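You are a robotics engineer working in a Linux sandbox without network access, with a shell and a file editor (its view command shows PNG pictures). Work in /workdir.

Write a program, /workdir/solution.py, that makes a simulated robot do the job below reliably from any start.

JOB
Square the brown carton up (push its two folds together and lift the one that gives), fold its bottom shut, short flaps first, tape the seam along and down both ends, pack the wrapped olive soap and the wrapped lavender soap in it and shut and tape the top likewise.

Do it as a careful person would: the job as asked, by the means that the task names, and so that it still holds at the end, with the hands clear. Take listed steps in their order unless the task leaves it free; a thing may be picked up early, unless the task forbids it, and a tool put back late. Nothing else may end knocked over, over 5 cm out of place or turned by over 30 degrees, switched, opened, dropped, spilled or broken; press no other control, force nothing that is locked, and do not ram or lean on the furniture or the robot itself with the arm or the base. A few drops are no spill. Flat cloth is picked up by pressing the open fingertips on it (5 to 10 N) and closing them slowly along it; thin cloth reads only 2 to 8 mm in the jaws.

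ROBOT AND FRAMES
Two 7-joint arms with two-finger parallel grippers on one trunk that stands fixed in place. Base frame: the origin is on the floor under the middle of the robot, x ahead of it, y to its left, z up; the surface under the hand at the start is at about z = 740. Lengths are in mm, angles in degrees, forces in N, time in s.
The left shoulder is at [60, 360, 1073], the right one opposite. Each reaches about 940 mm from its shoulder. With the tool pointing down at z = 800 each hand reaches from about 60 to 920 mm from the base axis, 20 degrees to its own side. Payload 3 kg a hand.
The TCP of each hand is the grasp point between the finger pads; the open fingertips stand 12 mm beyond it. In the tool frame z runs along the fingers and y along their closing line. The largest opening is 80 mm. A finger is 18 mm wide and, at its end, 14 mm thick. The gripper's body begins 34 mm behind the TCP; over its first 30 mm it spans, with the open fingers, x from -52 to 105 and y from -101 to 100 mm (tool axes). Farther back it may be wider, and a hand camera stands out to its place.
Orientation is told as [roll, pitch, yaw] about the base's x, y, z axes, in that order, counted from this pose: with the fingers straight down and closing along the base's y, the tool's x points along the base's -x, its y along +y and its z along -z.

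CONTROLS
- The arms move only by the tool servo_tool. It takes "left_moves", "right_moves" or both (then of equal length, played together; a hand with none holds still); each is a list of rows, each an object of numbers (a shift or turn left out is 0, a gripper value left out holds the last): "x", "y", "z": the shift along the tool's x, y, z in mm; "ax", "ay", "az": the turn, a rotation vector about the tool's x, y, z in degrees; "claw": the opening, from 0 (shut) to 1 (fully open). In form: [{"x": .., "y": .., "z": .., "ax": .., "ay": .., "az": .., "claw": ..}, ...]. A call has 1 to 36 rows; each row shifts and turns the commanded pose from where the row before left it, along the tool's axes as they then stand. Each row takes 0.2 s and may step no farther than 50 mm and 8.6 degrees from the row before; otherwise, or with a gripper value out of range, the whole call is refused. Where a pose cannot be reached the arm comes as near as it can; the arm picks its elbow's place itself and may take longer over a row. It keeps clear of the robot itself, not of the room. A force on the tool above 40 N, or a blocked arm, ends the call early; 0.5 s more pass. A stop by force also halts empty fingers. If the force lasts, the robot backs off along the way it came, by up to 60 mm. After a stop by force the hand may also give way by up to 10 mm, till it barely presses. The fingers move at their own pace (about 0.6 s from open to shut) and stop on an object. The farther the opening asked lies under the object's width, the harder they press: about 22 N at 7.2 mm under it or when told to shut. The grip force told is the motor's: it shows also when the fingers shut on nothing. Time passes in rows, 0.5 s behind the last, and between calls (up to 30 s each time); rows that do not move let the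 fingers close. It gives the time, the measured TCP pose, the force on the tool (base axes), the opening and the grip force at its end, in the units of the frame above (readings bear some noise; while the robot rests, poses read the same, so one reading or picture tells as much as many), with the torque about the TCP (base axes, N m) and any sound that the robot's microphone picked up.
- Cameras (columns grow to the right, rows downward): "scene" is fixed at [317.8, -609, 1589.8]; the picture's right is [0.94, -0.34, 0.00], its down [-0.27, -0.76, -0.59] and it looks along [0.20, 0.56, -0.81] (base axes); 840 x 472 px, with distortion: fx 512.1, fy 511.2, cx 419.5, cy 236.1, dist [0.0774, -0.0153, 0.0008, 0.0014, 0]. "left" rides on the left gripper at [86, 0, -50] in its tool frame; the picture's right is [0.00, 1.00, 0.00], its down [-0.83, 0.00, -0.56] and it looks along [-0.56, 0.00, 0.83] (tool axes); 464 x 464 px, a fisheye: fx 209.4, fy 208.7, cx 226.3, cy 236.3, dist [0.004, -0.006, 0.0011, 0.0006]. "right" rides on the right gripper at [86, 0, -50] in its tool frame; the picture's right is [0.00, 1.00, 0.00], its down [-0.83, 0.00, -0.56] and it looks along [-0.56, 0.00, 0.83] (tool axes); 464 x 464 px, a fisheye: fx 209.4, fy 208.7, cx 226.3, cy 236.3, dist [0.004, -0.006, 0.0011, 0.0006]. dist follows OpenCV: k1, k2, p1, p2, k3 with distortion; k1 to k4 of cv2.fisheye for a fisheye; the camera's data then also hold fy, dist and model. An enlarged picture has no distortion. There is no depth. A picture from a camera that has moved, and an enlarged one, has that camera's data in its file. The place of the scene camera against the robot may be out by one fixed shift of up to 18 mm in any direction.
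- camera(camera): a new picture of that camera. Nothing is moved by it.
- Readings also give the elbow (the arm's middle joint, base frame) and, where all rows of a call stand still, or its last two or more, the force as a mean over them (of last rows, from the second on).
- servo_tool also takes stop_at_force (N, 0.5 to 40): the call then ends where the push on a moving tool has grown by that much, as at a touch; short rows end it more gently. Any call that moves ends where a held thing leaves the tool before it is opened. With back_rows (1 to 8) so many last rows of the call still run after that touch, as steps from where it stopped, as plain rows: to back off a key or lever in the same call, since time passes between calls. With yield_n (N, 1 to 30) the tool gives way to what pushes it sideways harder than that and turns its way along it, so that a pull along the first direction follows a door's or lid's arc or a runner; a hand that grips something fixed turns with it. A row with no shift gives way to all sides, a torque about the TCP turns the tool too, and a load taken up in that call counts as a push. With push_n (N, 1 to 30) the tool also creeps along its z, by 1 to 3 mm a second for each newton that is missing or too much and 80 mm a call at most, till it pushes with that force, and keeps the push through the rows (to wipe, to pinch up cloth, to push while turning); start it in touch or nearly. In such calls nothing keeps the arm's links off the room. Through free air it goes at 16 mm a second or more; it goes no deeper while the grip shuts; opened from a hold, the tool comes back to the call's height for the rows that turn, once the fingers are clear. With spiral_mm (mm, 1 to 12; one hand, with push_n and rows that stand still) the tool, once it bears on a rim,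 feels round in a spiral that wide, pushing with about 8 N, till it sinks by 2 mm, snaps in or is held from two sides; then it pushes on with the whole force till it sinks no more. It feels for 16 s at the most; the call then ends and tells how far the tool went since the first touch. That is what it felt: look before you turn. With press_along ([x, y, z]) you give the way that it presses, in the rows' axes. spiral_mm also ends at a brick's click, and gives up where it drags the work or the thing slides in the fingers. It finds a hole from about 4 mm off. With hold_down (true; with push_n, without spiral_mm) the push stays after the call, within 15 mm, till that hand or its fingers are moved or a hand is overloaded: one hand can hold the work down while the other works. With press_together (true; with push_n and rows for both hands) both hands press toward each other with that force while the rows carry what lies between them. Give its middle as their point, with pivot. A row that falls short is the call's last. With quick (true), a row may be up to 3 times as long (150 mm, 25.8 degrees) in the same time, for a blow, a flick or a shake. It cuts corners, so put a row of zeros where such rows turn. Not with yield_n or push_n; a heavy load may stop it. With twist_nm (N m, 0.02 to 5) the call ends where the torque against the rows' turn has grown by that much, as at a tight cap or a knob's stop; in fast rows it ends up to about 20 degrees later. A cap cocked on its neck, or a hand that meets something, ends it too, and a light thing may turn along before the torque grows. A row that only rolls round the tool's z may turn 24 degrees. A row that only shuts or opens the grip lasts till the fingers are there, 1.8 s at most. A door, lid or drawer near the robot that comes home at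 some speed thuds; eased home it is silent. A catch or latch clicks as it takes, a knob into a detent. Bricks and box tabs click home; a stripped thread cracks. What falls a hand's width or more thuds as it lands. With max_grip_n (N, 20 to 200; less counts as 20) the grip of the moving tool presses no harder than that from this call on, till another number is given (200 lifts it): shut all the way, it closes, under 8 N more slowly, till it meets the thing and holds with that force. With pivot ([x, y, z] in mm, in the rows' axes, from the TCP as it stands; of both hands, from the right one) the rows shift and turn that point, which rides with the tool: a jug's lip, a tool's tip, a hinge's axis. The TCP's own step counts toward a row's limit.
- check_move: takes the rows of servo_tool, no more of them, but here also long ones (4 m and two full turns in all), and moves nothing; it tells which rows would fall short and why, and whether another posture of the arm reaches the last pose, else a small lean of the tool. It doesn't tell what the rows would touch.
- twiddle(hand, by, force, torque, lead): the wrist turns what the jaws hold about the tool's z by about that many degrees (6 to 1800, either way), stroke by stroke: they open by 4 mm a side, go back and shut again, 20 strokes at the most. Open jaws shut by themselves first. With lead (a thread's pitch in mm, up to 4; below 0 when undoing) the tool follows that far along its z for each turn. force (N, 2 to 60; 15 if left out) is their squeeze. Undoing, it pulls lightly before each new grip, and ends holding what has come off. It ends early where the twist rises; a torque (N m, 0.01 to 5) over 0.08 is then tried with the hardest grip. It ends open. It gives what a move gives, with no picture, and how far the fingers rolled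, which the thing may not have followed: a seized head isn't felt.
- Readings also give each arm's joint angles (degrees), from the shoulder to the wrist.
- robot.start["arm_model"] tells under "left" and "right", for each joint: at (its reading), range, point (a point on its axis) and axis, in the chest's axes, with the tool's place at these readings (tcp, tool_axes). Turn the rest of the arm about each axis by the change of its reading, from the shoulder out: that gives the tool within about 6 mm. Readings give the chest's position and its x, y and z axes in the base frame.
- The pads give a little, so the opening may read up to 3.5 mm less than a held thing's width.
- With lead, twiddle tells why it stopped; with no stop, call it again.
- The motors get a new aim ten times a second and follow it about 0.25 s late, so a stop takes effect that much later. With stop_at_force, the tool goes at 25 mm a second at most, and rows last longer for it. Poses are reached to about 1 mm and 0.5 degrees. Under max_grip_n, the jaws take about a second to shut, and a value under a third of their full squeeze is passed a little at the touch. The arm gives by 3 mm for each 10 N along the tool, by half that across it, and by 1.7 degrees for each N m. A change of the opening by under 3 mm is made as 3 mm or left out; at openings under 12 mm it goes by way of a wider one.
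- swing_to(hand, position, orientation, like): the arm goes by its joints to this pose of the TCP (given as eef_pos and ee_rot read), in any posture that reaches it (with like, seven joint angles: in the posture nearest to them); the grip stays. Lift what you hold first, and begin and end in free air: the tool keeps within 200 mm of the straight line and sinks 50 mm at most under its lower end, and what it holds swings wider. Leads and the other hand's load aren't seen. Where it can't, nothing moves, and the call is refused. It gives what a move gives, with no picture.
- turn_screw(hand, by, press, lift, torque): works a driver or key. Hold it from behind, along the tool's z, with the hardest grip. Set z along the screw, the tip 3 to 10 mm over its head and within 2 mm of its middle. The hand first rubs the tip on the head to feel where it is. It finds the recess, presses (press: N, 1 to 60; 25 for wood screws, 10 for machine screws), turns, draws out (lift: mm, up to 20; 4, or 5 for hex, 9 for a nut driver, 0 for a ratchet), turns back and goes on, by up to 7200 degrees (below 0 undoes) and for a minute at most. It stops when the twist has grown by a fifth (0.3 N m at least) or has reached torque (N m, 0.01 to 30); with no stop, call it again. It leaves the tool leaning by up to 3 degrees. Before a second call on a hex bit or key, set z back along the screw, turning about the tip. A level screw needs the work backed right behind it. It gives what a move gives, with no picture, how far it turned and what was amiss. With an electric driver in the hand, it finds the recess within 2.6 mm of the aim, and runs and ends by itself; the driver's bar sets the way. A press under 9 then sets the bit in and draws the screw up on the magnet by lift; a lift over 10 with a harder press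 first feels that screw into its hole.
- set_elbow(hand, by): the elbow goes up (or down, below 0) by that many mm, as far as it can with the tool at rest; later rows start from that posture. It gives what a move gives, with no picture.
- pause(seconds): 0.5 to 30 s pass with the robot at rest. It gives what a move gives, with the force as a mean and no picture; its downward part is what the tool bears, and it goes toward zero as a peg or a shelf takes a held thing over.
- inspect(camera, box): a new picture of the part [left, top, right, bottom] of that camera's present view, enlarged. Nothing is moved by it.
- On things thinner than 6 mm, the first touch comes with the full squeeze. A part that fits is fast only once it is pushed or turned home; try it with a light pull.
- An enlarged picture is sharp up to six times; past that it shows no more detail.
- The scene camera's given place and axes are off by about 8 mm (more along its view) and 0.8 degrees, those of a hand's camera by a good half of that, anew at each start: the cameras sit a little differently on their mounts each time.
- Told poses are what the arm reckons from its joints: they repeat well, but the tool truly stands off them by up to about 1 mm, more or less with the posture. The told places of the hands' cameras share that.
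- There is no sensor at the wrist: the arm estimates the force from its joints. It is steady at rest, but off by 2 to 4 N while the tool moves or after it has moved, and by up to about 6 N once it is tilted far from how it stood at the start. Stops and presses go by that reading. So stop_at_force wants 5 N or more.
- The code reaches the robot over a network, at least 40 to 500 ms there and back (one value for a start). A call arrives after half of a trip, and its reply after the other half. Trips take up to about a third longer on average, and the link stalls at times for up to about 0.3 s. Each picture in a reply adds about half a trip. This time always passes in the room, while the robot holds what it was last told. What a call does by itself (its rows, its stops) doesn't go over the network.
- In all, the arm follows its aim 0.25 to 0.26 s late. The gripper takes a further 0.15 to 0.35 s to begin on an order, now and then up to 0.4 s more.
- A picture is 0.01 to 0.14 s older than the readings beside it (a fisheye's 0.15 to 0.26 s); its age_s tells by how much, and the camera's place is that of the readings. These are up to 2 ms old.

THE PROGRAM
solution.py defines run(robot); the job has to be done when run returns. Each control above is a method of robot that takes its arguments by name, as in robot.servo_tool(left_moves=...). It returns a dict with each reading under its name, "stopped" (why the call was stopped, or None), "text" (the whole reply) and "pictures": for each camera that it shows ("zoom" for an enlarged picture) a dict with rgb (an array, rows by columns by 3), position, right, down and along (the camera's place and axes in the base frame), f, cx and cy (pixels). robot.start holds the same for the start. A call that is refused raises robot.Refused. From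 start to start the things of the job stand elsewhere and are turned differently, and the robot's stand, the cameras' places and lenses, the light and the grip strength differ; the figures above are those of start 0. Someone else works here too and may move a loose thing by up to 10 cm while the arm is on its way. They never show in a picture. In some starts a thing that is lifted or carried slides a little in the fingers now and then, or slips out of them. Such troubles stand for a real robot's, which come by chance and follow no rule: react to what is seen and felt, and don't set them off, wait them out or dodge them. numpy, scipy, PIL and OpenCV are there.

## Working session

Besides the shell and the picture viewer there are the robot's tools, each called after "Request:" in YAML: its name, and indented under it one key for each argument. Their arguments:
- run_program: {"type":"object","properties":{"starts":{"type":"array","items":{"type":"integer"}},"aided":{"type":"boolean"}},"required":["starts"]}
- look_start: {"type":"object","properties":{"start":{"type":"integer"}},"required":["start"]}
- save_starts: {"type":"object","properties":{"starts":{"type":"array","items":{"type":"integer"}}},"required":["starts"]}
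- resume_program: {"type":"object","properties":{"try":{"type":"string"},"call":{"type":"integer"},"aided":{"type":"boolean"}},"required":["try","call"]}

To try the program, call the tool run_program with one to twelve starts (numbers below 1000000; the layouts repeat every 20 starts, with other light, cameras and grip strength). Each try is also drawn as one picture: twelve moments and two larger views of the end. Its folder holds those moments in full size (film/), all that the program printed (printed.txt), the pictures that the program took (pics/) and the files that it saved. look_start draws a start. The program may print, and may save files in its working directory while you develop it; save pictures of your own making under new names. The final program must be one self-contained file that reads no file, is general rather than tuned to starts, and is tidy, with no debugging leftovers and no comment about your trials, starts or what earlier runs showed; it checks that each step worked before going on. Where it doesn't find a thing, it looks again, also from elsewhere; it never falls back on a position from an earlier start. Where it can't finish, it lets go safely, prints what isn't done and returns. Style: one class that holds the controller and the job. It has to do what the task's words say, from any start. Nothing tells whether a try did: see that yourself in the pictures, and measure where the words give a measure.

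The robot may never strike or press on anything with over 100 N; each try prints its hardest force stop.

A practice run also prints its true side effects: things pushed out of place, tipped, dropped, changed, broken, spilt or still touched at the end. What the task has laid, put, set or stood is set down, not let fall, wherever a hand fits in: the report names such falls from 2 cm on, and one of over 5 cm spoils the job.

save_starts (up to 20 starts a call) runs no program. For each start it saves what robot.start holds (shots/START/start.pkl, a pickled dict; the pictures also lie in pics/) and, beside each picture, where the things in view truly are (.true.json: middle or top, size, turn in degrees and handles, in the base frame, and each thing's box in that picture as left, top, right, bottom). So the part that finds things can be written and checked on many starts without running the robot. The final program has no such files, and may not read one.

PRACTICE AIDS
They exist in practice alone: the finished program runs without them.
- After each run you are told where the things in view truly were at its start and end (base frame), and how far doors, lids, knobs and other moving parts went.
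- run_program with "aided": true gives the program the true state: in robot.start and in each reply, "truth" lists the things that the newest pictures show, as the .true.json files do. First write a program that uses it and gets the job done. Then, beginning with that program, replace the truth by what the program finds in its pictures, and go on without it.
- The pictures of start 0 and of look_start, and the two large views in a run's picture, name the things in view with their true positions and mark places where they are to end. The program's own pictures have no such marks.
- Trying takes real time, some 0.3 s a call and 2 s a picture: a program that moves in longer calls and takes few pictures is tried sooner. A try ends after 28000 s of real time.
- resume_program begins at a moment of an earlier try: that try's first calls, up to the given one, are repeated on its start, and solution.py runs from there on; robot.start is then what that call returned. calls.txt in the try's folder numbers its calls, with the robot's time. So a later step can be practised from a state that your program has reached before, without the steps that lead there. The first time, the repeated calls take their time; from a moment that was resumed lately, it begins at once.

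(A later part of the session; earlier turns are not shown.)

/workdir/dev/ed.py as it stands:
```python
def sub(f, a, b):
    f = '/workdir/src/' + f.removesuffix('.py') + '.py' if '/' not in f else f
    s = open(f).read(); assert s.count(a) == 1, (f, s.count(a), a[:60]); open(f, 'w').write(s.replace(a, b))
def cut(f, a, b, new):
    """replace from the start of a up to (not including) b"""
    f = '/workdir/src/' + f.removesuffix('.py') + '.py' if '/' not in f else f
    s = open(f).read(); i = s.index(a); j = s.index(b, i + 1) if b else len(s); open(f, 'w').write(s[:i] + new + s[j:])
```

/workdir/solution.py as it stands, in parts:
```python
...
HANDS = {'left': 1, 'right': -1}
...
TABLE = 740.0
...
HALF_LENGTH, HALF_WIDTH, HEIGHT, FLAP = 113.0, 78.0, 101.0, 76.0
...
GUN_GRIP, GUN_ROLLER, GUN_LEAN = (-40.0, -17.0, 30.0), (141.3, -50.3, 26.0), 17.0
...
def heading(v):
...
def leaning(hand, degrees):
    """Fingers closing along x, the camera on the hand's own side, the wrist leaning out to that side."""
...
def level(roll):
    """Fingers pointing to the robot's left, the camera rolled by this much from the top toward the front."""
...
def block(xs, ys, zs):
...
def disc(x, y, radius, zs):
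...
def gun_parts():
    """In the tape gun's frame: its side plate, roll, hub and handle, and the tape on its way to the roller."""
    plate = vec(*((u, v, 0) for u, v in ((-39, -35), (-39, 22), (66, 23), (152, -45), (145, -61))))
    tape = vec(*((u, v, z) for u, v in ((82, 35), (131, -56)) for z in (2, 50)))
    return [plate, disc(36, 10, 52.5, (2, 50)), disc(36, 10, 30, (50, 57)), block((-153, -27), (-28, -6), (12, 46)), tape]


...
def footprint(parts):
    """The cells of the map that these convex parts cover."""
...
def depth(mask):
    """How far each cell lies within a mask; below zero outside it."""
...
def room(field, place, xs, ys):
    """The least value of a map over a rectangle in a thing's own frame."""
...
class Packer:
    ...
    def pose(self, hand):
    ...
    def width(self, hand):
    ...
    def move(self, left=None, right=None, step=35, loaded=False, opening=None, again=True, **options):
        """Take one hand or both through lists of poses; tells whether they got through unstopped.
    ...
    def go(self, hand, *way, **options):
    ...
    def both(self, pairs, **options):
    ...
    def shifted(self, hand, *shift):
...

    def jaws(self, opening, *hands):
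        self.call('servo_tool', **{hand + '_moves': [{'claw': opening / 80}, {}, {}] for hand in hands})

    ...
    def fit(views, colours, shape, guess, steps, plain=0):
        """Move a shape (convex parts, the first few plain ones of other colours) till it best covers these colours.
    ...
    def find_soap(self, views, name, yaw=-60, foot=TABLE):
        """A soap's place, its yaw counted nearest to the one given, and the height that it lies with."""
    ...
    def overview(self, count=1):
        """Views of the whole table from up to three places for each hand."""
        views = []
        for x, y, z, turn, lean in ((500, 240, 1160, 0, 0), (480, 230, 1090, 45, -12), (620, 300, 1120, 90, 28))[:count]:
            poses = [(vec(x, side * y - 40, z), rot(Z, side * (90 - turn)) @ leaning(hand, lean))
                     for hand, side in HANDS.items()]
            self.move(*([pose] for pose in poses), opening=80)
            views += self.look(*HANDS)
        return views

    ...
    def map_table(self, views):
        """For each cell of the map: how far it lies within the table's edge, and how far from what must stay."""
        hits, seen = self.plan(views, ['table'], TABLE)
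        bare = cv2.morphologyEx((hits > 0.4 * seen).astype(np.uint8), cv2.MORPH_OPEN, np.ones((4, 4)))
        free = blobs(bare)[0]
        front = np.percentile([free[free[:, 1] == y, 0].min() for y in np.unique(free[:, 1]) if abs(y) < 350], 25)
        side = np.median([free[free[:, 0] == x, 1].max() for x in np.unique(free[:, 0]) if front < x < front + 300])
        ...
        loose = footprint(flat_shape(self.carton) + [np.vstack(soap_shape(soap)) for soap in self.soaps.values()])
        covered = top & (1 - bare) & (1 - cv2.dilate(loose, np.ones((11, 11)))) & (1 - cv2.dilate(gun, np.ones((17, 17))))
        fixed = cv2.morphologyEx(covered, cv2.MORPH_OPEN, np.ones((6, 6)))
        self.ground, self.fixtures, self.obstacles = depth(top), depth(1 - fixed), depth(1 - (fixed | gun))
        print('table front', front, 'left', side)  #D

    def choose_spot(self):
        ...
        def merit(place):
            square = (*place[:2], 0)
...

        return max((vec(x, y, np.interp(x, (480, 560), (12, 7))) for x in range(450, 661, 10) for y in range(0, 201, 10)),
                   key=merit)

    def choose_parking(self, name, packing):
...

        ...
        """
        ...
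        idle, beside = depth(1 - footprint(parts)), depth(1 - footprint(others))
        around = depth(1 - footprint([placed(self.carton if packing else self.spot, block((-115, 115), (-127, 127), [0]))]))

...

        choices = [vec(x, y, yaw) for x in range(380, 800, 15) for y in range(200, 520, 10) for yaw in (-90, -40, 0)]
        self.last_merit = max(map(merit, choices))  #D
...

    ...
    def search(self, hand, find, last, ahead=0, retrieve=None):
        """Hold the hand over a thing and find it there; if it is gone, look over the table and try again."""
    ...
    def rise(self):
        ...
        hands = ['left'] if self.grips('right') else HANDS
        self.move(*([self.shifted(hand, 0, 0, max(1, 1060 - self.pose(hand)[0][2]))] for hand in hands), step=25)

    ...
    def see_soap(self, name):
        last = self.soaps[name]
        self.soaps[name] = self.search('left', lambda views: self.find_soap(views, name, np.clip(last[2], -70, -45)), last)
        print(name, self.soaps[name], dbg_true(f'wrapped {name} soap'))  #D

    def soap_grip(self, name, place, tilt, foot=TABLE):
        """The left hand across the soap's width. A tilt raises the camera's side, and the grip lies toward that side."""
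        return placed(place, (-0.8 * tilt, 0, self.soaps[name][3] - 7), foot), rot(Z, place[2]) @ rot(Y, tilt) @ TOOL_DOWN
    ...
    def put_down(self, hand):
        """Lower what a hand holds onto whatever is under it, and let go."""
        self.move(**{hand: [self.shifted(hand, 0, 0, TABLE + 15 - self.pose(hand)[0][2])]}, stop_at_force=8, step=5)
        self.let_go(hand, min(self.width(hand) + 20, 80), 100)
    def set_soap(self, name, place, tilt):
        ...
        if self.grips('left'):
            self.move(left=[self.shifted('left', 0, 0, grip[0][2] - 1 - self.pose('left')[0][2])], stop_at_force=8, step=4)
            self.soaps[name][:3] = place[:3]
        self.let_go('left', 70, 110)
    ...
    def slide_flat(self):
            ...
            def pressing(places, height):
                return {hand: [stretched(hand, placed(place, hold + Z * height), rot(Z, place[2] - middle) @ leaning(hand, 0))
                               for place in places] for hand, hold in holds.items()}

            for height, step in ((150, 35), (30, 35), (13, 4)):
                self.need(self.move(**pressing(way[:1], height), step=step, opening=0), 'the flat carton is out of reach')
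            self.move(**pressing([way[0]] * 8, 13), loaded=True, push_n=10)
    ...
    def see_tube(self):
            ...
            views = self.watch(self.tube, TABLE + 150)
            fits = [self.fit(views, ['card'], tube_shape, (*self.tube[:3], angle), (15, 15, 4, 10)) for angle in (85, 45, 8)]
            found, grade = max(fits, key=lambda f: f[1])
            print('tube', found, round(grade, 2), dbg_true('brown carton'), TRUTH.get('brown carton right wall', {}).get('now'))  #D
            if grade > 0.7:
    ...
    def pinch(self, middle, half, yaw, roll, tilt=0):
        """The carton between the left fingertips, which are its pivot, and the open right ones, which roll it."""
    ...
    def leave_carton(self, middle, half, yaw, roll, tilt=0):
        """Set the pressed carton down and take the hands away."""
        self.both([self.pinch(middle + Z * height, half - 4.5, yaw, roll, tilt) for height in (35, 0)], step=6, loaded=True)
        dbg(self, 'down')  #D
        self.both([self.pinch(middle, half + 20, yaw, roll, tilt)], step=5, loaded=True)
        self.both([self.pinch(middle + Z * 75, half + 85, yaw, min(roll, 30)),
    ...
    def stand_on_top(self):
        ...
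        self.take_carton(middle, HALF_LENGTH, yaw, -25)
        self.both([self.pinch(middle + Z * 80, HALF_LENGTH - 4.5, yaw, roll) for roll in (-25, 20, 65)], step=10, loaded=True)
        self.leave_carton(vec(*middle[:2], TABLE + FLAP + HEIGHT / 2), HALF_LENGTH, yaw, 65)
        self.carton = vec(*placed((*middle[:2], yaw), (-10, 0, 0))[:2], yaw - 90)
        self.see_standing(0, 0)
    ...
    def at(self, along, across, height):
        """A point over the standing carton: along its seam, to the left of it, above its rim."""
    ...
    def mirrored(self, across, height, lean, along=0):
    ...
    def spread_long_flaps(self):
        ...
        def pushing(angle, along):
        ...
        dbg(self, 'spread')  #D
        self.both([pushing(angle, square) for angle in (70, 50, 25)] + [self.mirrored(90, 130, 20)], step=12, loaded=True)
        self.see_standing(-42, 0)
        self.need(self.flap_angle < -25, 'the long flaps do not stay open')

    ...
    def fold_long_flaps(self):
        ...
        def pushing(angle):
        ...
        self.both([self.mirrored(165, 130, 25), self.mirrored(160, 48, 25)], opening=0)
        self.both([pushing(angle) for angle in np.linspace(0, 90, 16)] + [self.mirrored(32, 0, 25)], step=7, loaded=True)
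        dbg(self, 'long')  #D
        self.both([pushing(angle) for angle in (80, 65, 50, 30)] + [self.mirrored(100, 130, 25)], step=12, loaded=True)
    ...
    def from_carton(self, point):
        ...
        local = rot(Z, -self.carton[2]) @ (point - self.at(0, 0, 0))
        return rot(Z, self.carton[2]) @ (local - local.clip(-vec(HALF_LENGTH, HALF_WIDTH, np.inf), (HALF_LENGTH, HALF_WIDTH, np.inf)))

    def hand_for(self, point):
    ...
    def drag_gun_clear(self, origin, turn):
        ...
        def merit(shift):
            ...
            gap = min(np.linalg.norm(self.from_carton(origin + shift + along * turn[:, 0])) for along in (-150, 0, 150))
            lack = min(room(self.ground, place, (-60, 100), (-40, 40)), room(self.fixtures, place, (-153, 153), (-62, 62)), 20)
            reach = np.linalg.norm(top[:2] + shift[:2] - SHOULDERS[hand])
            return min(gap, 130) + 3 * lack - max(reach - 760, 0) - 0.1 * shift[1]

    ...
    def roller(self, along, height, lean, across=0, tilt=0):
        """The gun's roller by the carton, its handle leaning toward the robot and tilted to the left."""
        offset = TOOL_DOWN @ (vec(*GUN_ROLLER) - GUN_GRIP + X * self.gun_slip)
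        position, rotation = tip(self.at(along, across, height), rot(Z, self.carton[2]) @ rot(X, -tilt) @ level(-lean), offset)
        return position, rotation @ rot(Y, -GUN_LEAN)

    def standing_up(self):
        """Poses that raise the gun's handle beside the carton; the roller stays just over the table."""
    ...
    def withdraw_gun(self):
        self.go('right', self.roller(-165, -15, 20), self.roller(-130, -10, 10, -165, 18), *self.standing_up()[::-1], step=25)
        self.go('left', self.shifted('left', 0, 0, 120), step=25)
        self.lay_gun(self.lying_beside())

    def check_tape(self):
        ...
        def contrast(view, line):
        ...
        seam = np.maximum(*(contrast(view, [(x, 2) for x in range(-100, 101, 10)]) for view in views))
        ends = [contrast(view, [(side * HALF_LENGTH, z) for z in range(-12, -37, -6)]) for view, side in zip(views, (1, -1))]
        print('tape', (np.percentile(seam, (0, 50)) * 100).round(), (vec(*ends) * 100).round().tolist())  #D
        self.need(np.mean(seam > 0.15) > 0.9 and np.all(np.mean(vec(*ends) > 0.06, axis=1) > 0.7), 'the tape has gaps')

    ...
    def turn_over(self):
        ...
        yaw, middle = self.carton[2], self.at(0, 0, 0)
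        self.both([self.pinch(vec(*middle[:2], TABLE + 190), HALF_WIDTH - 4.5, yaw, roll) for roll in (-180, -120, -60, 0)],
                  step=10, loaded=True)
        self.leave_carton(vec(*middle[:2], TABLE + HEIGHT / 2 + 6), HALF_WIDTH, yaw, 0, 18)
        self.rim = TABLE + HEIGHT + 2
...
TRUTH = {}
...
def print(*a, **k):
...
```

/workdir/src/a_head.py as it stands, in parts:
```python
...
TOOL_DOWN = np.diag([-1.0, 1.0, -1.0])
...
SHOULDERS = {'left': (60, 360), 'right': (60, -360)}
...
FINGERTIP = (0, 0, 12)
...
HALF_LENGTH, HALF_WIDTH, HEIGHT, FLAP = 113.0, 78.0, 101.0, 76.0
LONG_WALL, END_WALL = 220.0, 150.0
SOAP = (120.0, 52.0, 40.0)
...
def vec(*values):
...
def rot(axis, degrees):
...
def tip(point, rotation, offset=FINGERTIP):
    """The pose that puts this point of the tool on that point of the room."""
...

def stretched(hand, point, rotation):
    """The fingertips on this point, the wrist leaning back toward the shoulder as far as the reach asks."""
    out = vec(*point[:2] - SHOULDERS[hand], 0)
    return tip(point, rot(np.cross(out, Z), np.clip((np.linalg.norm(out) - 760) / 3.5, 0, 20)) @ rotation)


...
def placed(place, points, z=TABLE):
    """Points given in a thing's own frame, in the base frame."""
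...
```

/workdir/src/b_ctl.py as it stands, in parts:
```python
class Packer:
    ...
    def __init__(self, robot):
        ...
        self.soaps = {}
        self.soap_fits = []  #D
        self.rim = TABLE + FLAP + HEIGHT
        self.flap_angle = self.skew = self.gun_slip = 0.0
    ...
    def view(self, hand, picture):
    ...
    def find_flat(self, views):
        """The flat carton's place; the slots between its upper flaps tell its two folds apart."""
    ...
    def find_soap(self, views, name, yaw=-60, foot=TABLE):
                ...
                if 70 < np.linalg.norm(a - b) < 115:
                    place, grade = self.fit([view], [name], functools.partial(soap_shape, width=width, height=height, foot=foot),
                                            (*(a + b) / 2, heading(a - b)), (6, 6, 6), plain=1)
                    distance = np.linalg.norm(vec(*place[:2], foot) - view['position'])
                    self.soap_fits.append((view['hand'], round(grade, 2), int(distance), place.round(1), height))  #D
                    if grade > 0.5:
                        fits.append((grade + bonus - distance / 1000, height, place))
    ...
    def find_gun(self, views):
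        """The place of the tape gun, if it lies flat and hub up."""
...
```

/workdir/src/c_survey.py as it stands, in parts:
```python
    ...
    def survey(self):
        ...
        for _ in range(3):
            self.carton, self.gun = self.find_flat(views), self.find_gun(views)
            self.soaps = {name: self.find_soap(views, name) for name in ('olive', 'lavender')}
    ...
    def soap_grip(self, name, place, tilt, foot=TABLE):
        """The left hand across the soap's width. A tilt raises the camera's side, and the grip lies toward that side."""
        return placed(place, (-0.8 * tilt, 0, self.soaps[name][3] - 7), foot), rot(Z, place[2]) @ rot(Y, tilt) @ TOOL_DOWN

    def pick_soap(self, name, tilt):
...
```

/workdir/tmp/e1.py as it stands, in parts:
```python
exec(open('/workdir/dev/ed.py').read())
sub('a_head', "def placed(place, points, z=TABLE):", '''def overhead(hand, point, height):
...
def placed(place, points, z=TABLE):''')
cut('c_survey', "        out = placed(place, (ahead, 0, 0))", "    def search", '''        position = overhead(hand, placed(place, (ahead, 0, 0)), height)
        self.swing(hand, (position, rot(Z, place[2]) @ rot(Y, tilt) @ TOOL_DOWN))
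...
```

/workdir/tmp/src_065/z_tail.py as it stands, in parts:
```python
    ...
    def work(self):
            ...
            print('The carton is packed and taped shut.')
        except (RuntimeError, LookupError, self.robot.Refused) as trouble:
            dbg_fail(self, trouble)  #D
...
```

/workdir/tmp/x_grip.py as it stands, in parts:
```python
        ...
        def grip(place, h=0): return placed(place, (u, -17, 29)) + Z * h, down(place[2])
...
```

View /workdir/tmp/a.jpg

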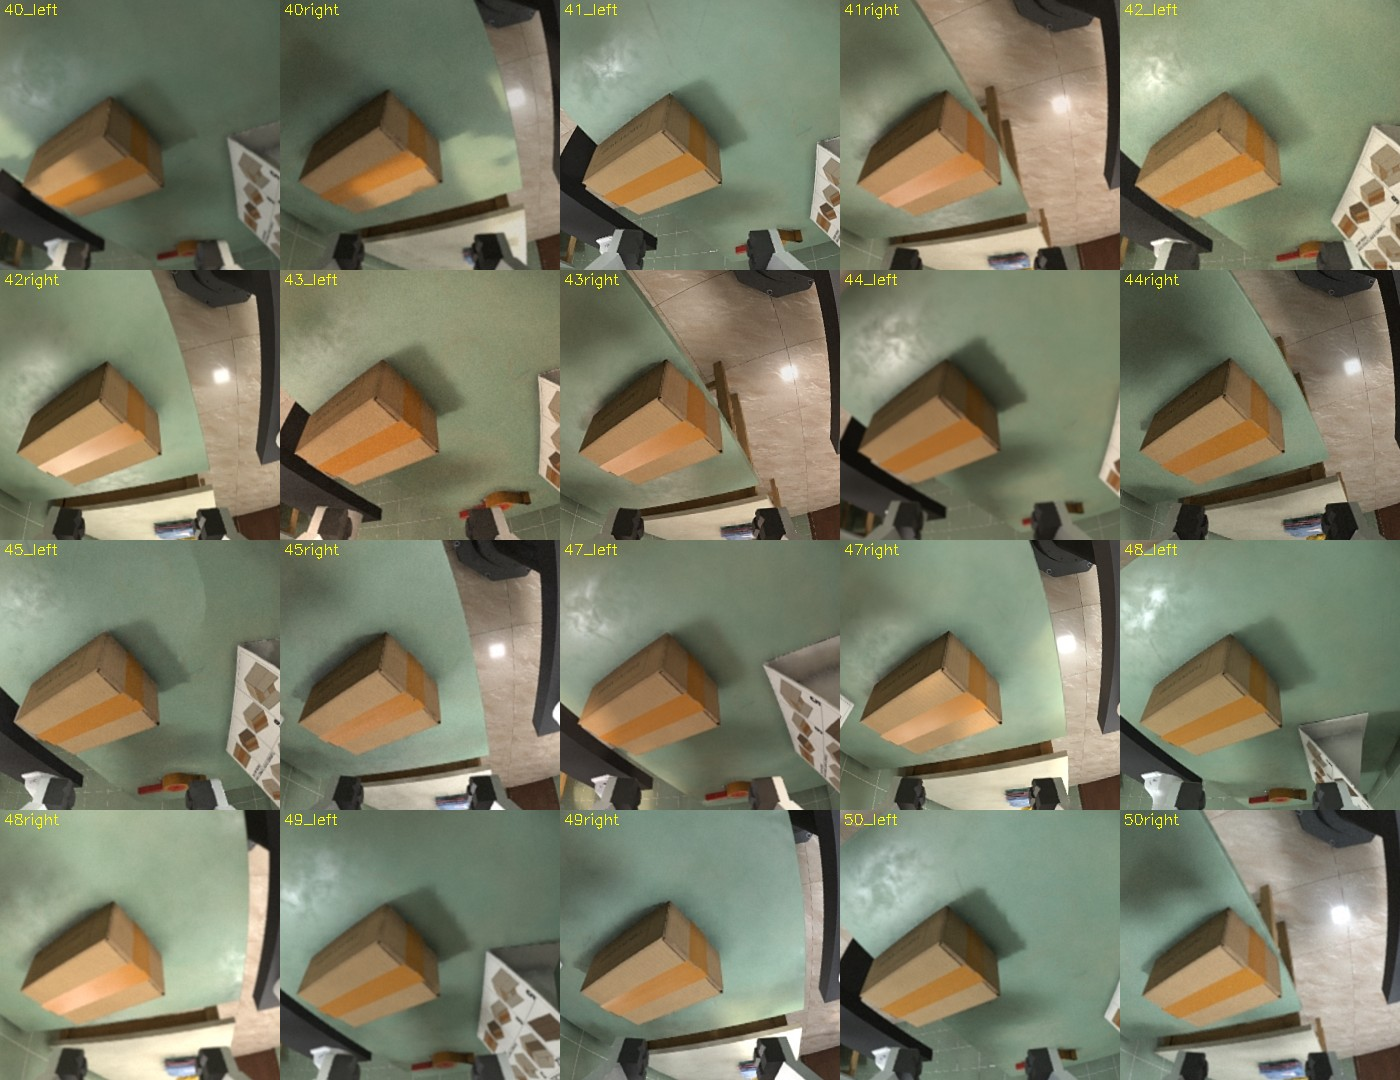

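```bash
cd /workdir
python3 - <<'E'
exec(open('/workdir/dev/ed.py').read())
sub('b_ctl',"                    self.soap_fits.append((view['hand'], round(grade, 2), int(distance), place.round(1), height))  #D\n","")
sub('b_ctl','        self.soap_fits = []  #D\n','')
sub('c_survey',"self.find_flat(views), self.find_gun(views)","self.find_flat(views), self.find_gun(views[1::2])")
sub('c_survey','''        return placed(place, (-0.8 * tilt, 0, self.soaps[name][3] - 7), foot), rot(Z, place[2]) @ rot(Y, tilt) @ TOOL_DOWN
''','''        rotation = rot(Z, place[2]) @ rot(Y, tilt) @ TOOL_DOWN
        point = placed(place, (-0.8 * tilt, 0, self.soaps[name][3] - 7), foot)
        return stretched('left', point, rotation, offset=(0, 0, 0))
''')
sub('a_head','''def stretched(hand, point, rotation):
    """The fingertips on this point, the wrist leaning back toward the shoulder as far as the reach asks."""
    out = vec(*point[:2] - SHOULDERS[hand], 0)
    return tip(point, rot(np.cross(out, Z), np.clip((np.linalg.norm(out) - 760) / 3.5, 0, 20)) @ rotation)
''','''def stretched(hand, point, rotation, offset=FINGERTIP):
    """The same, with the wrist leaning back toward the shoulder as far as the reach asks."""
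    out = vec(*point[:2] - SHOULDERS[hand], 0)
    return tip(point, rot(np.cross(out, Z), np.clip((np.linalg.norm(out) - 760) / 3.5, 0, 20)) @ rotation, offset)
''')
sub('a_head','LONG_WALL, END_WALL = 220.0, 150.0','END_WALL = 150.0')
sub('f_tape','tries=7','tries=10')
sub('z_tail','''        except (RuntimeError, LookupError, self.robot.Refused) as trouble:''','''        except (RuntimeError, LookupError, ValueError, self.robot.Refused) as trouble:''')
E
grep -n 'LONG_WALL' src/*.py dev/dbg.py; grep -v '#D$' src/*.py -n | awk -F: '{f=$1; n=$2; sub(/^[^:]*:[^:]*:/,""); if (length($0)>120) print f":"n":"length($0)}' | tr '\n' ' '; for d in runs/065*; do grep ' long FL' $d/log.txt | sed -E 's/.*long //; s/ +/ /g; s/\.//g' | tr '\n' ';'; done; cat dev/b.py
```

```text
src/a_head.py:172:122 src/b_ctl.py:287:129 src/c_survey.py:6:121 src/c_survey.py:43:122 src/c_survey.py:57:122 src/c_survey.py:71:124 src/c_survey.py:76:123 src/c_survey.py:119:123 src/c_survey.py:123:121 src/c_survey.py:157:123 src/d_square.py:54:126 src/d_square.py:58:122 src/d_square.py:77:125 src/e_shut.py:38:124 src/e_shut.py:49:126 src/e_shut.py:111:122 src/e_shut.py:144:121 src/f_tape.py:14:134 src/f_tape.py:53:127 src/f_tape.py:143:127 src/f_tape.py:258:126 src/f_tape.py:276:125 src/g_pack.py:8:124 FL [-3 6 11] FR [-0 -5 8];FL [-3 4 11] FR [-1 -5 9];FL [-2 2 11] FR [ 1 -3 7];FL [-0 -1 10] FR [-1 -6 11];FL [-2 0 12] FR [-2 -4 11];FL [-6 2 12] FR [-1 -7 10];FL [-2 3 13] FR [-2 -5 9];FL [-3 0 20] FR [-4 -2 12];FL [-2 6 14] FR [-1 -7 8];FL [ 0 3 10] FR [-3 -8 8];FL [-2 4 12] FR [ 1 -7 13];FL [-4 3 14] FR [ 2 -7 12];FL [-4 6 13] FR [ 2 -6 6];FL [ 1 6 13] FR [ 1 -4 10];FL [ 1 4 11] FR [ 1 -5 11];FL [-3 5 12] FR [ 2 -5 8];FL [-4 4 14] FR [ 2 -4 9];FL [ 0 4 11] FR [ 2 -7 6];FL [-2 4 14] FR [ 1 -9 8];FL [-2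 7 12] FR [-0 -4 8];FL [-2 4 13] FR [-2 -4 8];"""build: b.py [final] [until=STEP] [from=RUNPREFIX:STEP]"""
import sys, glob, re, base64, zlib
o = dict(a.split('=') if '=' in a else (a, 1) for a in sys.argv[1:])
src = ''.join(open(f).read() for f in sorted(glob.glob('/workdir/src/*.py')))
if 'final' in o:
    src = ''.join(l for l in src.splitlines(True) if not l.rstrip().endswith('#D'))
else:
    res = None
    if 'from' in o:
        r, st = o['from'].split(':'); f = glob.glob(f'/workdir/runs/{r}*/state_{st}_*.pkl')[0]
        n = int(re.search(r'_(\d+)\.pkl', f).group(1)); res = (int(st), n, base64.b64encode(zlib.compress(open(f, 'rb').read())).decode())
        print('resume', f.split('/')[-2], 'call', n)
    src += open('/workdir/dev/dbg.py').read() + f"\nRESUME = {res!r}\nUNTIL = {o.get('until')!r}\n"
    if 'extra' in o: src += open(o['extra']).read()
open('/workdir/solution.py', 'w').write(src); compile(src, 'solution.py', 'exec')
```

```bash
cd /workdir; python3 - <<'E'
exec(open('/workdir/dev/ed.py').read())
sub('a_head','''    return [plate, disc(36, 10, 52.5, (2, 50)), disc(36, 10, 30, (50, 57)), block((-153, -27), (-28, -6), (12, 46)), tape]
''','''    handle = block((-153, -27), (-28, -6), (12, 46))
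    return [plate, disc(36, 10, 52.5, (2, 50)), disc(36, 10, 30, (50, 57)), handle, tape]
''')
sub('b_ctl','''                    place, grade = self.fit([view], [name], functools.partial(soap_shape, width=width, height=height, foot=foot),
                                            (*(a + b) / 2, heading(a - b)), (6, 6, 6), plain=1)
''','''                    shape = functools.partial(soap_shape, width=width, height=height, foot=foot)
                    place, grade = self.fit([view], [name], shape, (*(a + b) / 2, heading(a - b)), (6, 6, 6), plain=1)
''')
sub('c_survey','''        views = []
        for x, y, z, turn, lean in ((500, 240, 1160, 0, 0), (480, 230, 1090, 45, -12), (620, 300, 1120, 90, 28))[:count]:
''','''        views, stands = [], ((500, 240, 1160, 0, 0), (480, 230, 1090, 45, -12), (620, 300, 1120, 90, 28))
        for x, y, z, turn, lean in stands[:count]:
''')
sub('c_survey','''        covered = top & (1 - bare) & (1 - cv2.dilate(loose, np.ones((11, 11)))) & (1 - cv2.dilate(gun, np.ones((17, 17))))
        fixed = cv2.morphologyEx(covered, cv2.MORPH_OPEN, np.ones((6, 6)))
''','''        known = bare | cv2.dilate(loose, np.ones((11, 11))) | cv2.dilate(gun, np.ones((17, 17)))
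        fixed = cv2.morphologyEx(top & (1 - known), cv2.MORPH_OPEN, np.ones((6, 6)))
''')
sub('c_survey','''        return max((vec(x, y, np.interp(x, (480, 560), (12, 7))) for x in range(450, 661, 10) for y in range(0, 201, 10)),
                   key=merit)
''','''        grid = itertools.product(range(450, 661, 10), range(0, 201, 10))
        return max((vec(x, y, np.interp(x, (480, 560), (12, 7))) for x, y in grid), key=merit)
''')
cut('c_survey','''        around = depth(1 - footprint([placed(self.carton if packing''','''        choices = [vec(x, y, yaw)''','''        carton = placed(self.carton if packing else self.spot, block((-115, 115), (-127, 127), [0]))
        around = depth(1 - footprint([carton]))

        def merit(place):
            wrist = placed(place, (150, 0, 0))[:2]
            reach, wrist_reach = np.linalg.norm(vec(place[:2], wrist) - SHOULDERS['left'], axis=1)
            lack = min(room(self.ground, place, (-60, 60), (-26, 26)) - 12,
                       room(beside, place, (-60, 60), (-55, 55)) - 10,
                       room(self.obstacles, place, (-130, 70), (-105, 105)) - 25, 740 - reach, reach - 345, 0)
            in_the_way = min(room(idle, place, (-60, 60), (-26, 26)) - 10, 0)
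            awkward = min(room(around, place, (-130, 180), (-90, 90)) - 10, 770 - wrist_reach, wrist_reach - reach - 40,
                          room(self.obstacles, place, (0, 180), (-105, 105)) - 25, wrist[1] - self.spot[1] - 210, 0)
            lack += awkward if packing else in_the_way + max(awkward, -10) / 2
            return 20 * lack - 0.3 * np.linalg.norm(place[:2] - soap[:2]) + 160 * np.array_equal(place[:2], soap[:2])

''')
sub('c_survey','''        last = self.soaps[name]
        self.soaps[name] = self.search('left', lambda views: self.find_soap(views, name, np.clip(last[2], -70, -45)), last)
''','''        find = functools.partial(self.find_soap, name=name, yaw=np.clip(self.soaps[name][2], -70, -45))
        self.soaps[name] = self.search('left', find, self.soaps[name])
''')
sub('c_survey','''"""The left hand across the soap's width. A tilt raises the camera's side, and the grip lies toward that side."""''','''"""The left hand across the soap's width. A tilt raises the camera's side, and the grip lies toward it."""''')
sub('c_survey','''            self.move(left=[self.shifted('left', 0, 0, grip[0][2] - 1 - self.pose('left')[0][2])], stop_at_force=8, step=4)
''','''            self.move(left=[self.lifted('left', grip[0][2] - 1)], stop_at_force=8, step=4)
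''')
sub('c_survey','''self.move(**{hand: [self.shifted(hand, 0, 0, TABLE + 15 - self.pose(hand)[0][2])]}, stop_at_force=8, step=5)''','''self.move(**{hand: [self.lifted(hand, TABLE + 15)]}, stop_at_force=8, step=5)''')
sub('c_survey','''self.move(*([self.shifted(hand, 0, 0, max(1, 1060 - self.pose(hand)[0][2]))] for hand in hands), step=25)''','''self.move(*([self.lifted(hand, max(1060, self.pose(hand)[0][2] + 1))] for hand in hands), step=25)''')
sub('b_ctl','''    def jaws(self''','''    def lifted(self, hand, z):
        """A hand's pose taken straight up or down to this height."""
        return self.shifted(hand, 0, 0, z - self.pose(hand)[0][2])

    def jaws(self''')
sub('d_square','''                return {hand: [stretched(hand, placed(place, hold + Z * height), rot(Z, place[2] - middle) @ leaning(hand, 0))
                               for place in places] for hand, hold in holds.items()}
''','''                return {hand: [stretched(hand, placed(place, hold + Z * height),
                                         rot(Z, place[2] - middle) @ leaning(hand, 0)) for place in places]
                        for hand, hold in holds.items()}
''')
sub('d_square',''''the flat carton is out of reach')''',''''the carton is out of reach')''')
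sub('d_square','''            fits = [self.fit(views, ['card'], tube_shape, (*self.tube[:3], angle), (15, 15, 4, 10)) for angle in (85, 45, 8)]
''','''            fits = [self.fit(views, ['card'], tube_shape, (*self.tube[:3], angle), (15, 15, 4, 10))
                    for angle in (85, 45, 8)]
''')
sub('e_shut','''        self.both([self.pinch(middle + Z * height, half - 4.5, yaw, roll, tilt) for height in (35, 0)], step=6, loaded=True)
''','''        self.both([self.pinch(middle + Z * height, half - 4.5, yaw, roll, tilt) for height in (35, 0)],
                  step=6, loaded=True)
''')
sub('e_shut','''        self.both([self.pinch(middle + Z * 80, HALF_LENGTH - 4.5, yaw, roll) for roll in (-25, 20, 65)], step=10, loaded=True)
''','''        self.both([self.pinch(middle + Z * 80, HALF_LENGTH - 4.5, yaw, roll) for roll in (-25, 20, 65)],
                  step=10, loaded=True)
''')
sub('e_shut','''        self.both([pushing(angle, square) for angle in (70, 50, 25)] + [self.mirrored(90, 130, 20)], step=12, loaded=True)
''','''        self.both([pushing(angle, square) for angle in (70, 50, 25)] + [self.mirrored(90, 130, 20)],
                  step=12, loaded=True)
''')
sub('e_shut','''        self.both([pushing(angle) for angle in np.linspace(0, 90, 16)] + [self.mirrored(32, 0, 25)], step=7, loaded=True)
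''','''        self.both([pushing(angle) for angle in range(0, 91, 6)] + [self.mirrored(32, 0, 25)], step=7, loaded=True)
''')
sub('f_tape','''        return rot(Z, self.carton[2]) @ (local - local.clip(-vec(HALF_LENGTH, HALF_WIDTH, np.inf), (HALF_LENGTH, HALF_WIDTH, np.inf)))
''','''        half = vec(HALF_LENGTH, HALF_WIDTH, np.inf)
        return rot(Z, self.carton[2]) @ (local - local.clip(-half, half))
''')
sub('f_tape','''            lack = min(room(self.ground, place, (-60, 100), (-40, 40)), room(self.fixtures, place, (-153, 153), (-62, 62)), 20)
''','''            lack = min(room(self.ground, place, (-60, 100), (-40, 40)),
                       room(self.fixtures, place, (-153, 153), (-62, 62)), 20)
''')
sub('f_tape','''        position, rotation = tip(self.at(along, across, height), rot(Z, self.carton[2]) @ rot(X, -tilt) @ level(-lean), offset)
        return position, rotation @ rot(Y, -GUN_LEAN)
''','''        rotation = rot(Z, self.carton[2]) @ rot(X, -tilt) @ level(-lean)
        return self.at(along, across, height) - rotation @ offset, rotation @ rot(Y, -GUN_LEAN)
''')
sub('f_tape','''        self.go('right', self.roller(-165, -15, 20), self.roller(-130, -10, 10, -165, 18), *self.standing_up()[::-1], step=25)
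''','''        self.go('right', self.roller(-165, -15, 20), self.roller(-130, -10, 10, -165, 18), *self.standing_up()[::-1],
                step=25)
''')
sub('f_tape','''        ends = [contrast(view, [(side * HALF_LENGTH, z) for z in range(-12, -37, -6)]) for view, side in zip(views, (1, -1))]
''','''        ends = [contrast(view, [(side * HALF_LENGTH, z) for z in range(-12, -37, -6)])
                for view, side in zip(views, HANDS.values())]
''')
sub('g_pack','''        self.both([self.pinch(vec(*middle[:2], TABLE + 190), HALF_WIDTH - 4.5, yaw, roll) for roll in (-180, -120, -60, 0)],
                  step=10, loaded=True)
''','''        aloft = vec(*middle[:2], TABLE + 190)
        self.both([self.pinch(aloft, HALF_WIDTH - 4.5, yaw, roll) for roll in range(-180, 1, 60)], step=10, loaded=True)
''')
E
grep -v '#D$' src/*.py -n | awk -F: '{f=$1; n=$2; sub(/^[^:]*:[^:]*:/,""); if (length($0)>120) print f":"n":"length($0)}'; python3 dev/b.py final; python3 - <<'E'
import ast,re,builtins
s=open('/workdir/solution.py').read(); t=ast.parse(s)
names=[n.name for n in ast.walk(t) if isinstance(n,ast.FunctionDef)]+[x.id for n in t.body if isinstance(n,ast.Assign) for tt in n.targets for x in ast.walk(tt) if isinstance(x,ast.Name)]
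for n in set(names):
    if len(re.findall(r'\b'+n+r'\b',s))<2: print('unused',n)
print(len(s.splitlines()), re.findall(r'dbg\w*|TRUTH',s))
E
python3 dev/b.py
```

```text
unused __init__
unused run
1452 []
```

Request:
run_program:
  starts: [52,53,54,55,56,57,58,59,66,71,80,83]

```text
start 52: the program ran to its end; ended at 773 s after 381 calls; force stops 0; side effects: none; picture: runs/066_start52/film.png
truly, at the start (base frame, mm): brown carton middle [481.0, -221.0, 742.0], turned -87.0 degrees; wrapped olive soap middle [437.0, -49.0, 760.0], turned -1.0 degrees; brown carton inside top [437.0, -223.0, 818.0], turned -87.0 degrees; wrapped lavender soap middle [634.0, 20.0, 760.0], turned 136.0 degrees; brown carton back wall middle [490.0, -370.0, 751.0], turned to 178.0 degrees (shut 90.0, open 0.0); brown carton back bottom flap middle [402.0, -376.0, 751.0], turned to 0.0 degrees (shut 90.0, open 0.0); brown carton right wall middle [493.0, -406.0, 744.0], turned to 2.0 degrees (shut 90.0, open 0.0); brown carton right bottom flap middle [408.0, -410.0, 744.0], turned to -0.0 degrees (shut 90.0, open 0.0); brown carton back top flap middle [579.0, -365.0, 751.0], turned to 0.0 degrees (shut 90.0, open 0.0); brown carton right top flap middle [577.0, -400.0, 744.0], turned to -0.0 degrees (shut 90.0, open 0.0); brown carton front bottom flap middle [393.0, -226.0, 742.0], turned to 0.0 degrees (shut 90.0, open 0.0); brown carton left wall middle [479.0, -186.0, 748.0], turned to 2.0 degrees (shut 90.0, open 0.0); brown carton left bottom flap middle [395.0, -191.0, 748.0], turned to 0.0 degrees (shut 90.0, open 0.0); brown carton front top flap middle [570.0, -215.0, 742.0], turned to 0.0 degrees (shut 90.0, open 0.0); red tape gun middle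 [589.0, -586.0, 769.0], turned 10.0 degrees; brown carton left top flap middle [564.0, -180.0, 748.0], turned to 0.0 degrees (shut 90.0, open 0.0)
truly, at the end (base frame, mm): brown carton middle [578.0, 12.0, 792.0], turned -165.0 degrees; brown carton right top flap middle [486.0, 68.0, 839.0], turned to 90.0 degrees (shut 90.0, open 0.0); brown carton left top flap middle [628.0, 105.0, 839.0], turned to 90.0 degrees (shut 90.0, open 0.0); brown carton front top flap middle [568.0, 49.0, 843.0], turned to 90.3 degrees (shut 90.0, open 0.0); brown carton back top flap middle [546.0, 123.0, 843.0], turned to 90.3 degrees (shut 90.0, open 0.0); brown carton right wall middle [449.0, 58.0, 792.0], turned to 89.0 degrees (shut 90.0, open 0.0); brown carton left wall middle [665.0, 115.0, 792.0], turned to 89.0 degrees (shut 90.0, open 0.0); brown carton back wall middle [536.0, 160.0, 792.0], turned to 91.0 degrees (shut 90.0, open 0.0); brown carton front bottom flap middle [568.0, 49.0, 742.0], turned to 90.0 degrees (shut 90.0, open 0.0)
truly, parts that move: brown carton back wall turns from 90 (shut) to 0 (open) degrees: 178 at the start, 45.3 to 178 on the way, 91 at the end; brown carton back bottom flap turns from 90 (shut) to 0 (open) degrees: 0 at the start, -81.5 to 90.3 on the way, 90 at the end; brown carton right wall turns from 90 (shut) to 0 (open) degrees: 2 at the start, 2 to 134.7 on the way, 89 at the end; brown carton right bottom flap turns from 90 (shut) to 0 (open) degrees: -0 at the start, -0 to 169.3 on the way, 89.7 at the end; brown carton back top flap turns from 90 (shut) to 0 (open) degrees: 0 at the start, -82.2 to 90.3 on the way, 90.3 at the end; brown carton right top flap turns from 90 (shut) to 0 (open) degrees: -0 at the start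, -0 to 162.6 on the way, 90 at the end; brown carton front bottom flap turns from 90 (shut) to 0 (open) degrees: 0 at the start, -83.3 to 90.3 on the way, 90 at the end; brown carton left wall turns from 90 (shut) to 0 (open) degrees: 2 at the start, 2 to 134.7 on the way, 89 at the end

start 53: the program ran to its end; ended at 986 s after 460 calls; force stops 0; side effects: none; picture: runs/066_start53/film.png
truly, at the start (base frame, mm): brown carton middle [653.0, -86.0, 742.0], turned -80.0 degrees; wrapped olive soap middle [493.0, 187.0, 760.0], turned -162.0 degrees; brown carton inside top [609.0, -93.0, 818.0], turned -80.0 degrees; wrapped lavender soap middle [734.0, 190.0, 760.0], turned 34.0 degrees; brown carton back bottom flap middle [591.0, -249.0, 751.0], turned to 0.0 degrees (shut 90.0, open 0.0); brown carton front bottom flap middle [565.0, -101.0, 742.0], turned to 0.0 degrees (shut 90.0, open 0.0); brown carton left bottom flap middle [563.0, -66.0, 748.0], turned to 0.0 degrees (shut 90.0, open 0.0); brown carton right bottom flap middle [601.0, -283.0, 744.0], turned to -0.0 degrees (shut 90.0, open 0.0); brown carton back wall middle [679.0, -233.0, 751.0], turned to 178.0 degrees (shut 90.0, open 0.0); brown carton left wall middle [647.0, -51.0, 748.0], turned to 2.0 degrees (shut 90.0, open 0.0); brown carton right wall middle [685.0, -268.0, 744.0], turned to 2.0 degrees (shut 90.0, open 0.0); brown carton back top flap middle [766.0, -218.0, 751.0], turned to 0.0 degrees (shut 90.0, open 0.0); brown carton front top flap middle [740.0, -70.0, 742.0], turned to 0.0 degrees (shut 90.0, open 0.0); brown carton left top flap middle [730.0, -36.0, 748.0], turned to 0.0 degrees (shut 90.0, open 0.0); brown carton right top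 flap middle [768.0, -253.0, 744.0], turned to -0.0 degrees (shut 90.0, open 0.0); red tape gun middle [639.0, -486.0, 769.0], turned 10.0 degrees
truly, at the end (base frame, mm): brown carton middle [573.0, 32.0, 792.0], turned -173.0 degrees; brown carton left top flap middle [635.0, 115.0, 839.0], turned to 90.0 degrees (shut 90.0, open 0.0); brown carton right top flap middle [488.0, 101.0, 839.0], turned to 90.0 degrees (shut 90.0, open 0.0); brown carton back top flap middle [554.0, 146.0, 843.0], turned to 90.3 degrees (shut 90.0, open 0.0); brown carton left wall middle [672.0, 121.0, 792.0], turned to 87.4 degrees (shut 90.0, open 0.0); brown carton front top flap middle [569.0, 70.0, 843.0], turned to 90.3 degrees (shut 90.0, open 0.0); brown carton right wall middle [450.0, 95.0, 792.0], turned to 87.4 degrees (shut 90.0, open 0.0); brown carton back wall middle [549.0, 184.0, 792.0], turned to 92.6 degrees (shut 90.0, open 0.0); brown carton front bottom flap middle [569.0, 70.0, 742.0], turned to 90.0 degrees (shut 90.0, open 0.0)
truly, parts that move: brown carton back bottom flap turns from 90 (shut) to 0 (open) degrees: 0 at the start, -81.6 to 90.3 on the way, 90 at the end; brown carton front bottom flap turns from 90 (shut) to 0 (open) degrees: 0 at the start, -80.7 to 90.3 on the way, 90 at the end; brown carton left bottom flap turns from 90 (shut) to 0 (open) degrees: 0 at the start, 0 to 163.9 on the way, 89.7 at the end; brown carton right bottom flap turns from 90 (shut) to 0 (open) degrees: -0 at the start, -0 to 168.9 on the way, 89.7 at the end; brown carton back wall turns from 90 (shut) to 0 (open) degrees: 178 at the start, 45.2 to 178 on the way, 92.6 at the end; brown carton left wall turns from 90 (shut) to 0 (open) degrees: 2 at the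 start, 2 to 134.8 on the way, 87.4 at the end; brown carton right wall turns from 90 (shut) to 0 (open) degrees: 2 at the start, 2 to 134.8 on the way, 87.4 at the end; brown carton back top flap turns from 90 (shut) to 0 (open) degrees: 0 at the start, -83.2 to 90.3 on the way, 90.3 at the end

start 54: the program ran to its end; ended at 780 s after 327 calls; force stops 0; side effects: none; picture: runs/066_start54/film.png
truly, at the start (base frame, mm): brown carton middle [490.0, -112.0, 742.0], turned -99.0 degrees; wrapped olive soap middle [356.0, 185.0, 760.0], turned 167.0 degrees; brown carton inside top [446.0, -105.0, 818.0], turned -99.0 degrees; wrapped lavender soap middle [477.0, 143.0, 760.0], turned -80.0 degrees; brown carton back wall middle [466.0, -260.0, 751.0], turned to 178.0 degrees (shut 90.0, open 0.0); brown carton back top flap middle [554.0, -274.0, 751.0], turned to 0.0 degrees (shut 90.0, open 0.0); brown carton front top flap middle [578.0, -126.0, 742.0], turned to 0.0 degrees (shut 90.0, open 0.0); brown carton left wall middle [495.0, -78.0, 748.0], turned to 2.0 degrees (shut 90.0, open 0.0); brown carton left top flap middle [579.0, -91.0, 748.0], turned to 0.0 degrees (shut 90.0, open 0.0); brown carton back bottom flap middle [378.0, -246.0, 751.0], turned to 0.0 degrees (shut 90.0, open 0.0); brown carton front bottom flap middle [402.0, -98.0, 742.0], turned to 0.0 degrees (shut 90.0, open 0.0); brown carton left bottom flap middle [412.0, -64.0, 748.0], turned to 0.0 degrees (shut 90.0, open 0.0); leaflet middle [746.0, -70.0, 873.0], turned -100.0 degrees; red tape gun middle [489.0, -536.0, 769.0], turned 10.0 degrees
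truly, at the end (base frame, mm): brown carton middle [456.0, 127.0, 792.0], turned -162.0 degrees; brown carton left top flap middle [500.0, 220.0, 839.0], turned to 90.0 degrees (shut 90.0, open 0.0); brown carton right top flap middle [358.0, 178.0, 839.0], turned to 90.0 degrees (shut 90.0, open 0.0); brown carton back top flap middle [414.0, 235.0, 843.0], turned to 90.3 degrees (shut 90.0, open 0.0); brown carton front top flap middle [444.0, 163.0, 843.0], turned to 90.3 degrees (shut 90.0, open 0.0); brown carton left wall middle [536.0, 233.0, 792.0], turned to 87.4 degrees (shut 90.0, open 0.0); brown carton right wall middle [323.0, 165.0, 792.0], turned to 87.4 degrees (shut 90.0, open 0.0); brown carton back wall middle [403.0, 271.0, 792.0], turned to 92.6 degrees (shut 90.0, open 0.0)
truly, parts that move: brown carton back wall turns from 90 (shut) to 0 (open) degrees: 178 at the start, 45.1 to 178 on the way, 92.6 at the end; brown carton back top flap turns from 90 (shut) to 0 (open) degrees: 0 at the start, -85.2 to 90.3 on the way, 90.3 at the end; brown carton front top flap turns from 90 (shut) to 0 (open) degrees: 0 at the start, -80.3 to 90.3 on the way, 90.3 at the end; brown carton left wall turns from 90 (shut) to 0 (open) degrees: 2 at the start, 2 to 134.9 on the way, 87.4 at the end; brown carton left top flap turns from 90 (shut) to 0 (open) degrees: 0 at the start, 0 to 165.5 on the way, 90 at the end; brown carton back bottom flap turns from 90 (shut) to 0 (open) degrees: 0 at the start, -82.2 to 90.3 on the way, 90 at the end; brown carton front bottom flap turns from 90 (shut) to 0 (open) degrees: 0 at the start, -81.2 to 90.3 on the way, 90 at the end; brown carton left bottom flap turns from 90 (shut) to 0 (open) degrees: 0 at the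 start, 0 to 167.1 on the way, 89.7 at the end

start 55: the program ran to its end; ended at 688 s after 342 calls; force stops 1, the hardest at 40 N; side effects: none; picture: runs/066_start55/film.png
truly, at the start (base frame, mm): brown carton middle [484.0, -238.0, 742.0], turned -100.0 degrees; wrapped olive soap middle [453.0, 1.0, 760.0], turned 64.0 degrees; brown carton inside top [440.0, -230.0, 818.0], turned -100.0 degrees; wrapped lavender soap middle [626.0, 79.0, 760.0], turned 110.0 degrees; brown carton back top flap middle [544.0, -402.0, 751.0], turned to 0.0 degrees (shut 90.0, open 0.0); brown carton front top flap middle [572.0, -255.0, 742.0], turned to 0.0 degrees (shut 90.0, open 0.0); brown carton back wall middle [457.0, -386.0, 751.0], turned to 178.0 degrees (shut 90.0, open 0.0); brown carton left top flap middle [574.0, -219.0, 748.0], turned to 0.0 degrees (shut 90.0, open 0.0); brown carton left wall middle [491.0, -204.0, 748.0], turned to 2.0 degrees (shut 90.0, open 0.0); brown carton back bottom flap middle [370.0, -370.0, 751.0], turned to 0.0 degrees (shut 90.0, open 0.0); red tape gun middle [589.0, -586.0, 769.0], turned 10.0 degrees; brown carton front bottom flap middle [397.0, -222.0, 742.0], turned to 0.0 degrees (shut 90.0, open 0.0); brown carton left bottom flap middle [407.0, -188.0, 748.0], turned to 0.0 degrees (shut 90.0, open 0.0); leaflet middle [856.0, -129.0, 873.0], turned -84.0 degrees
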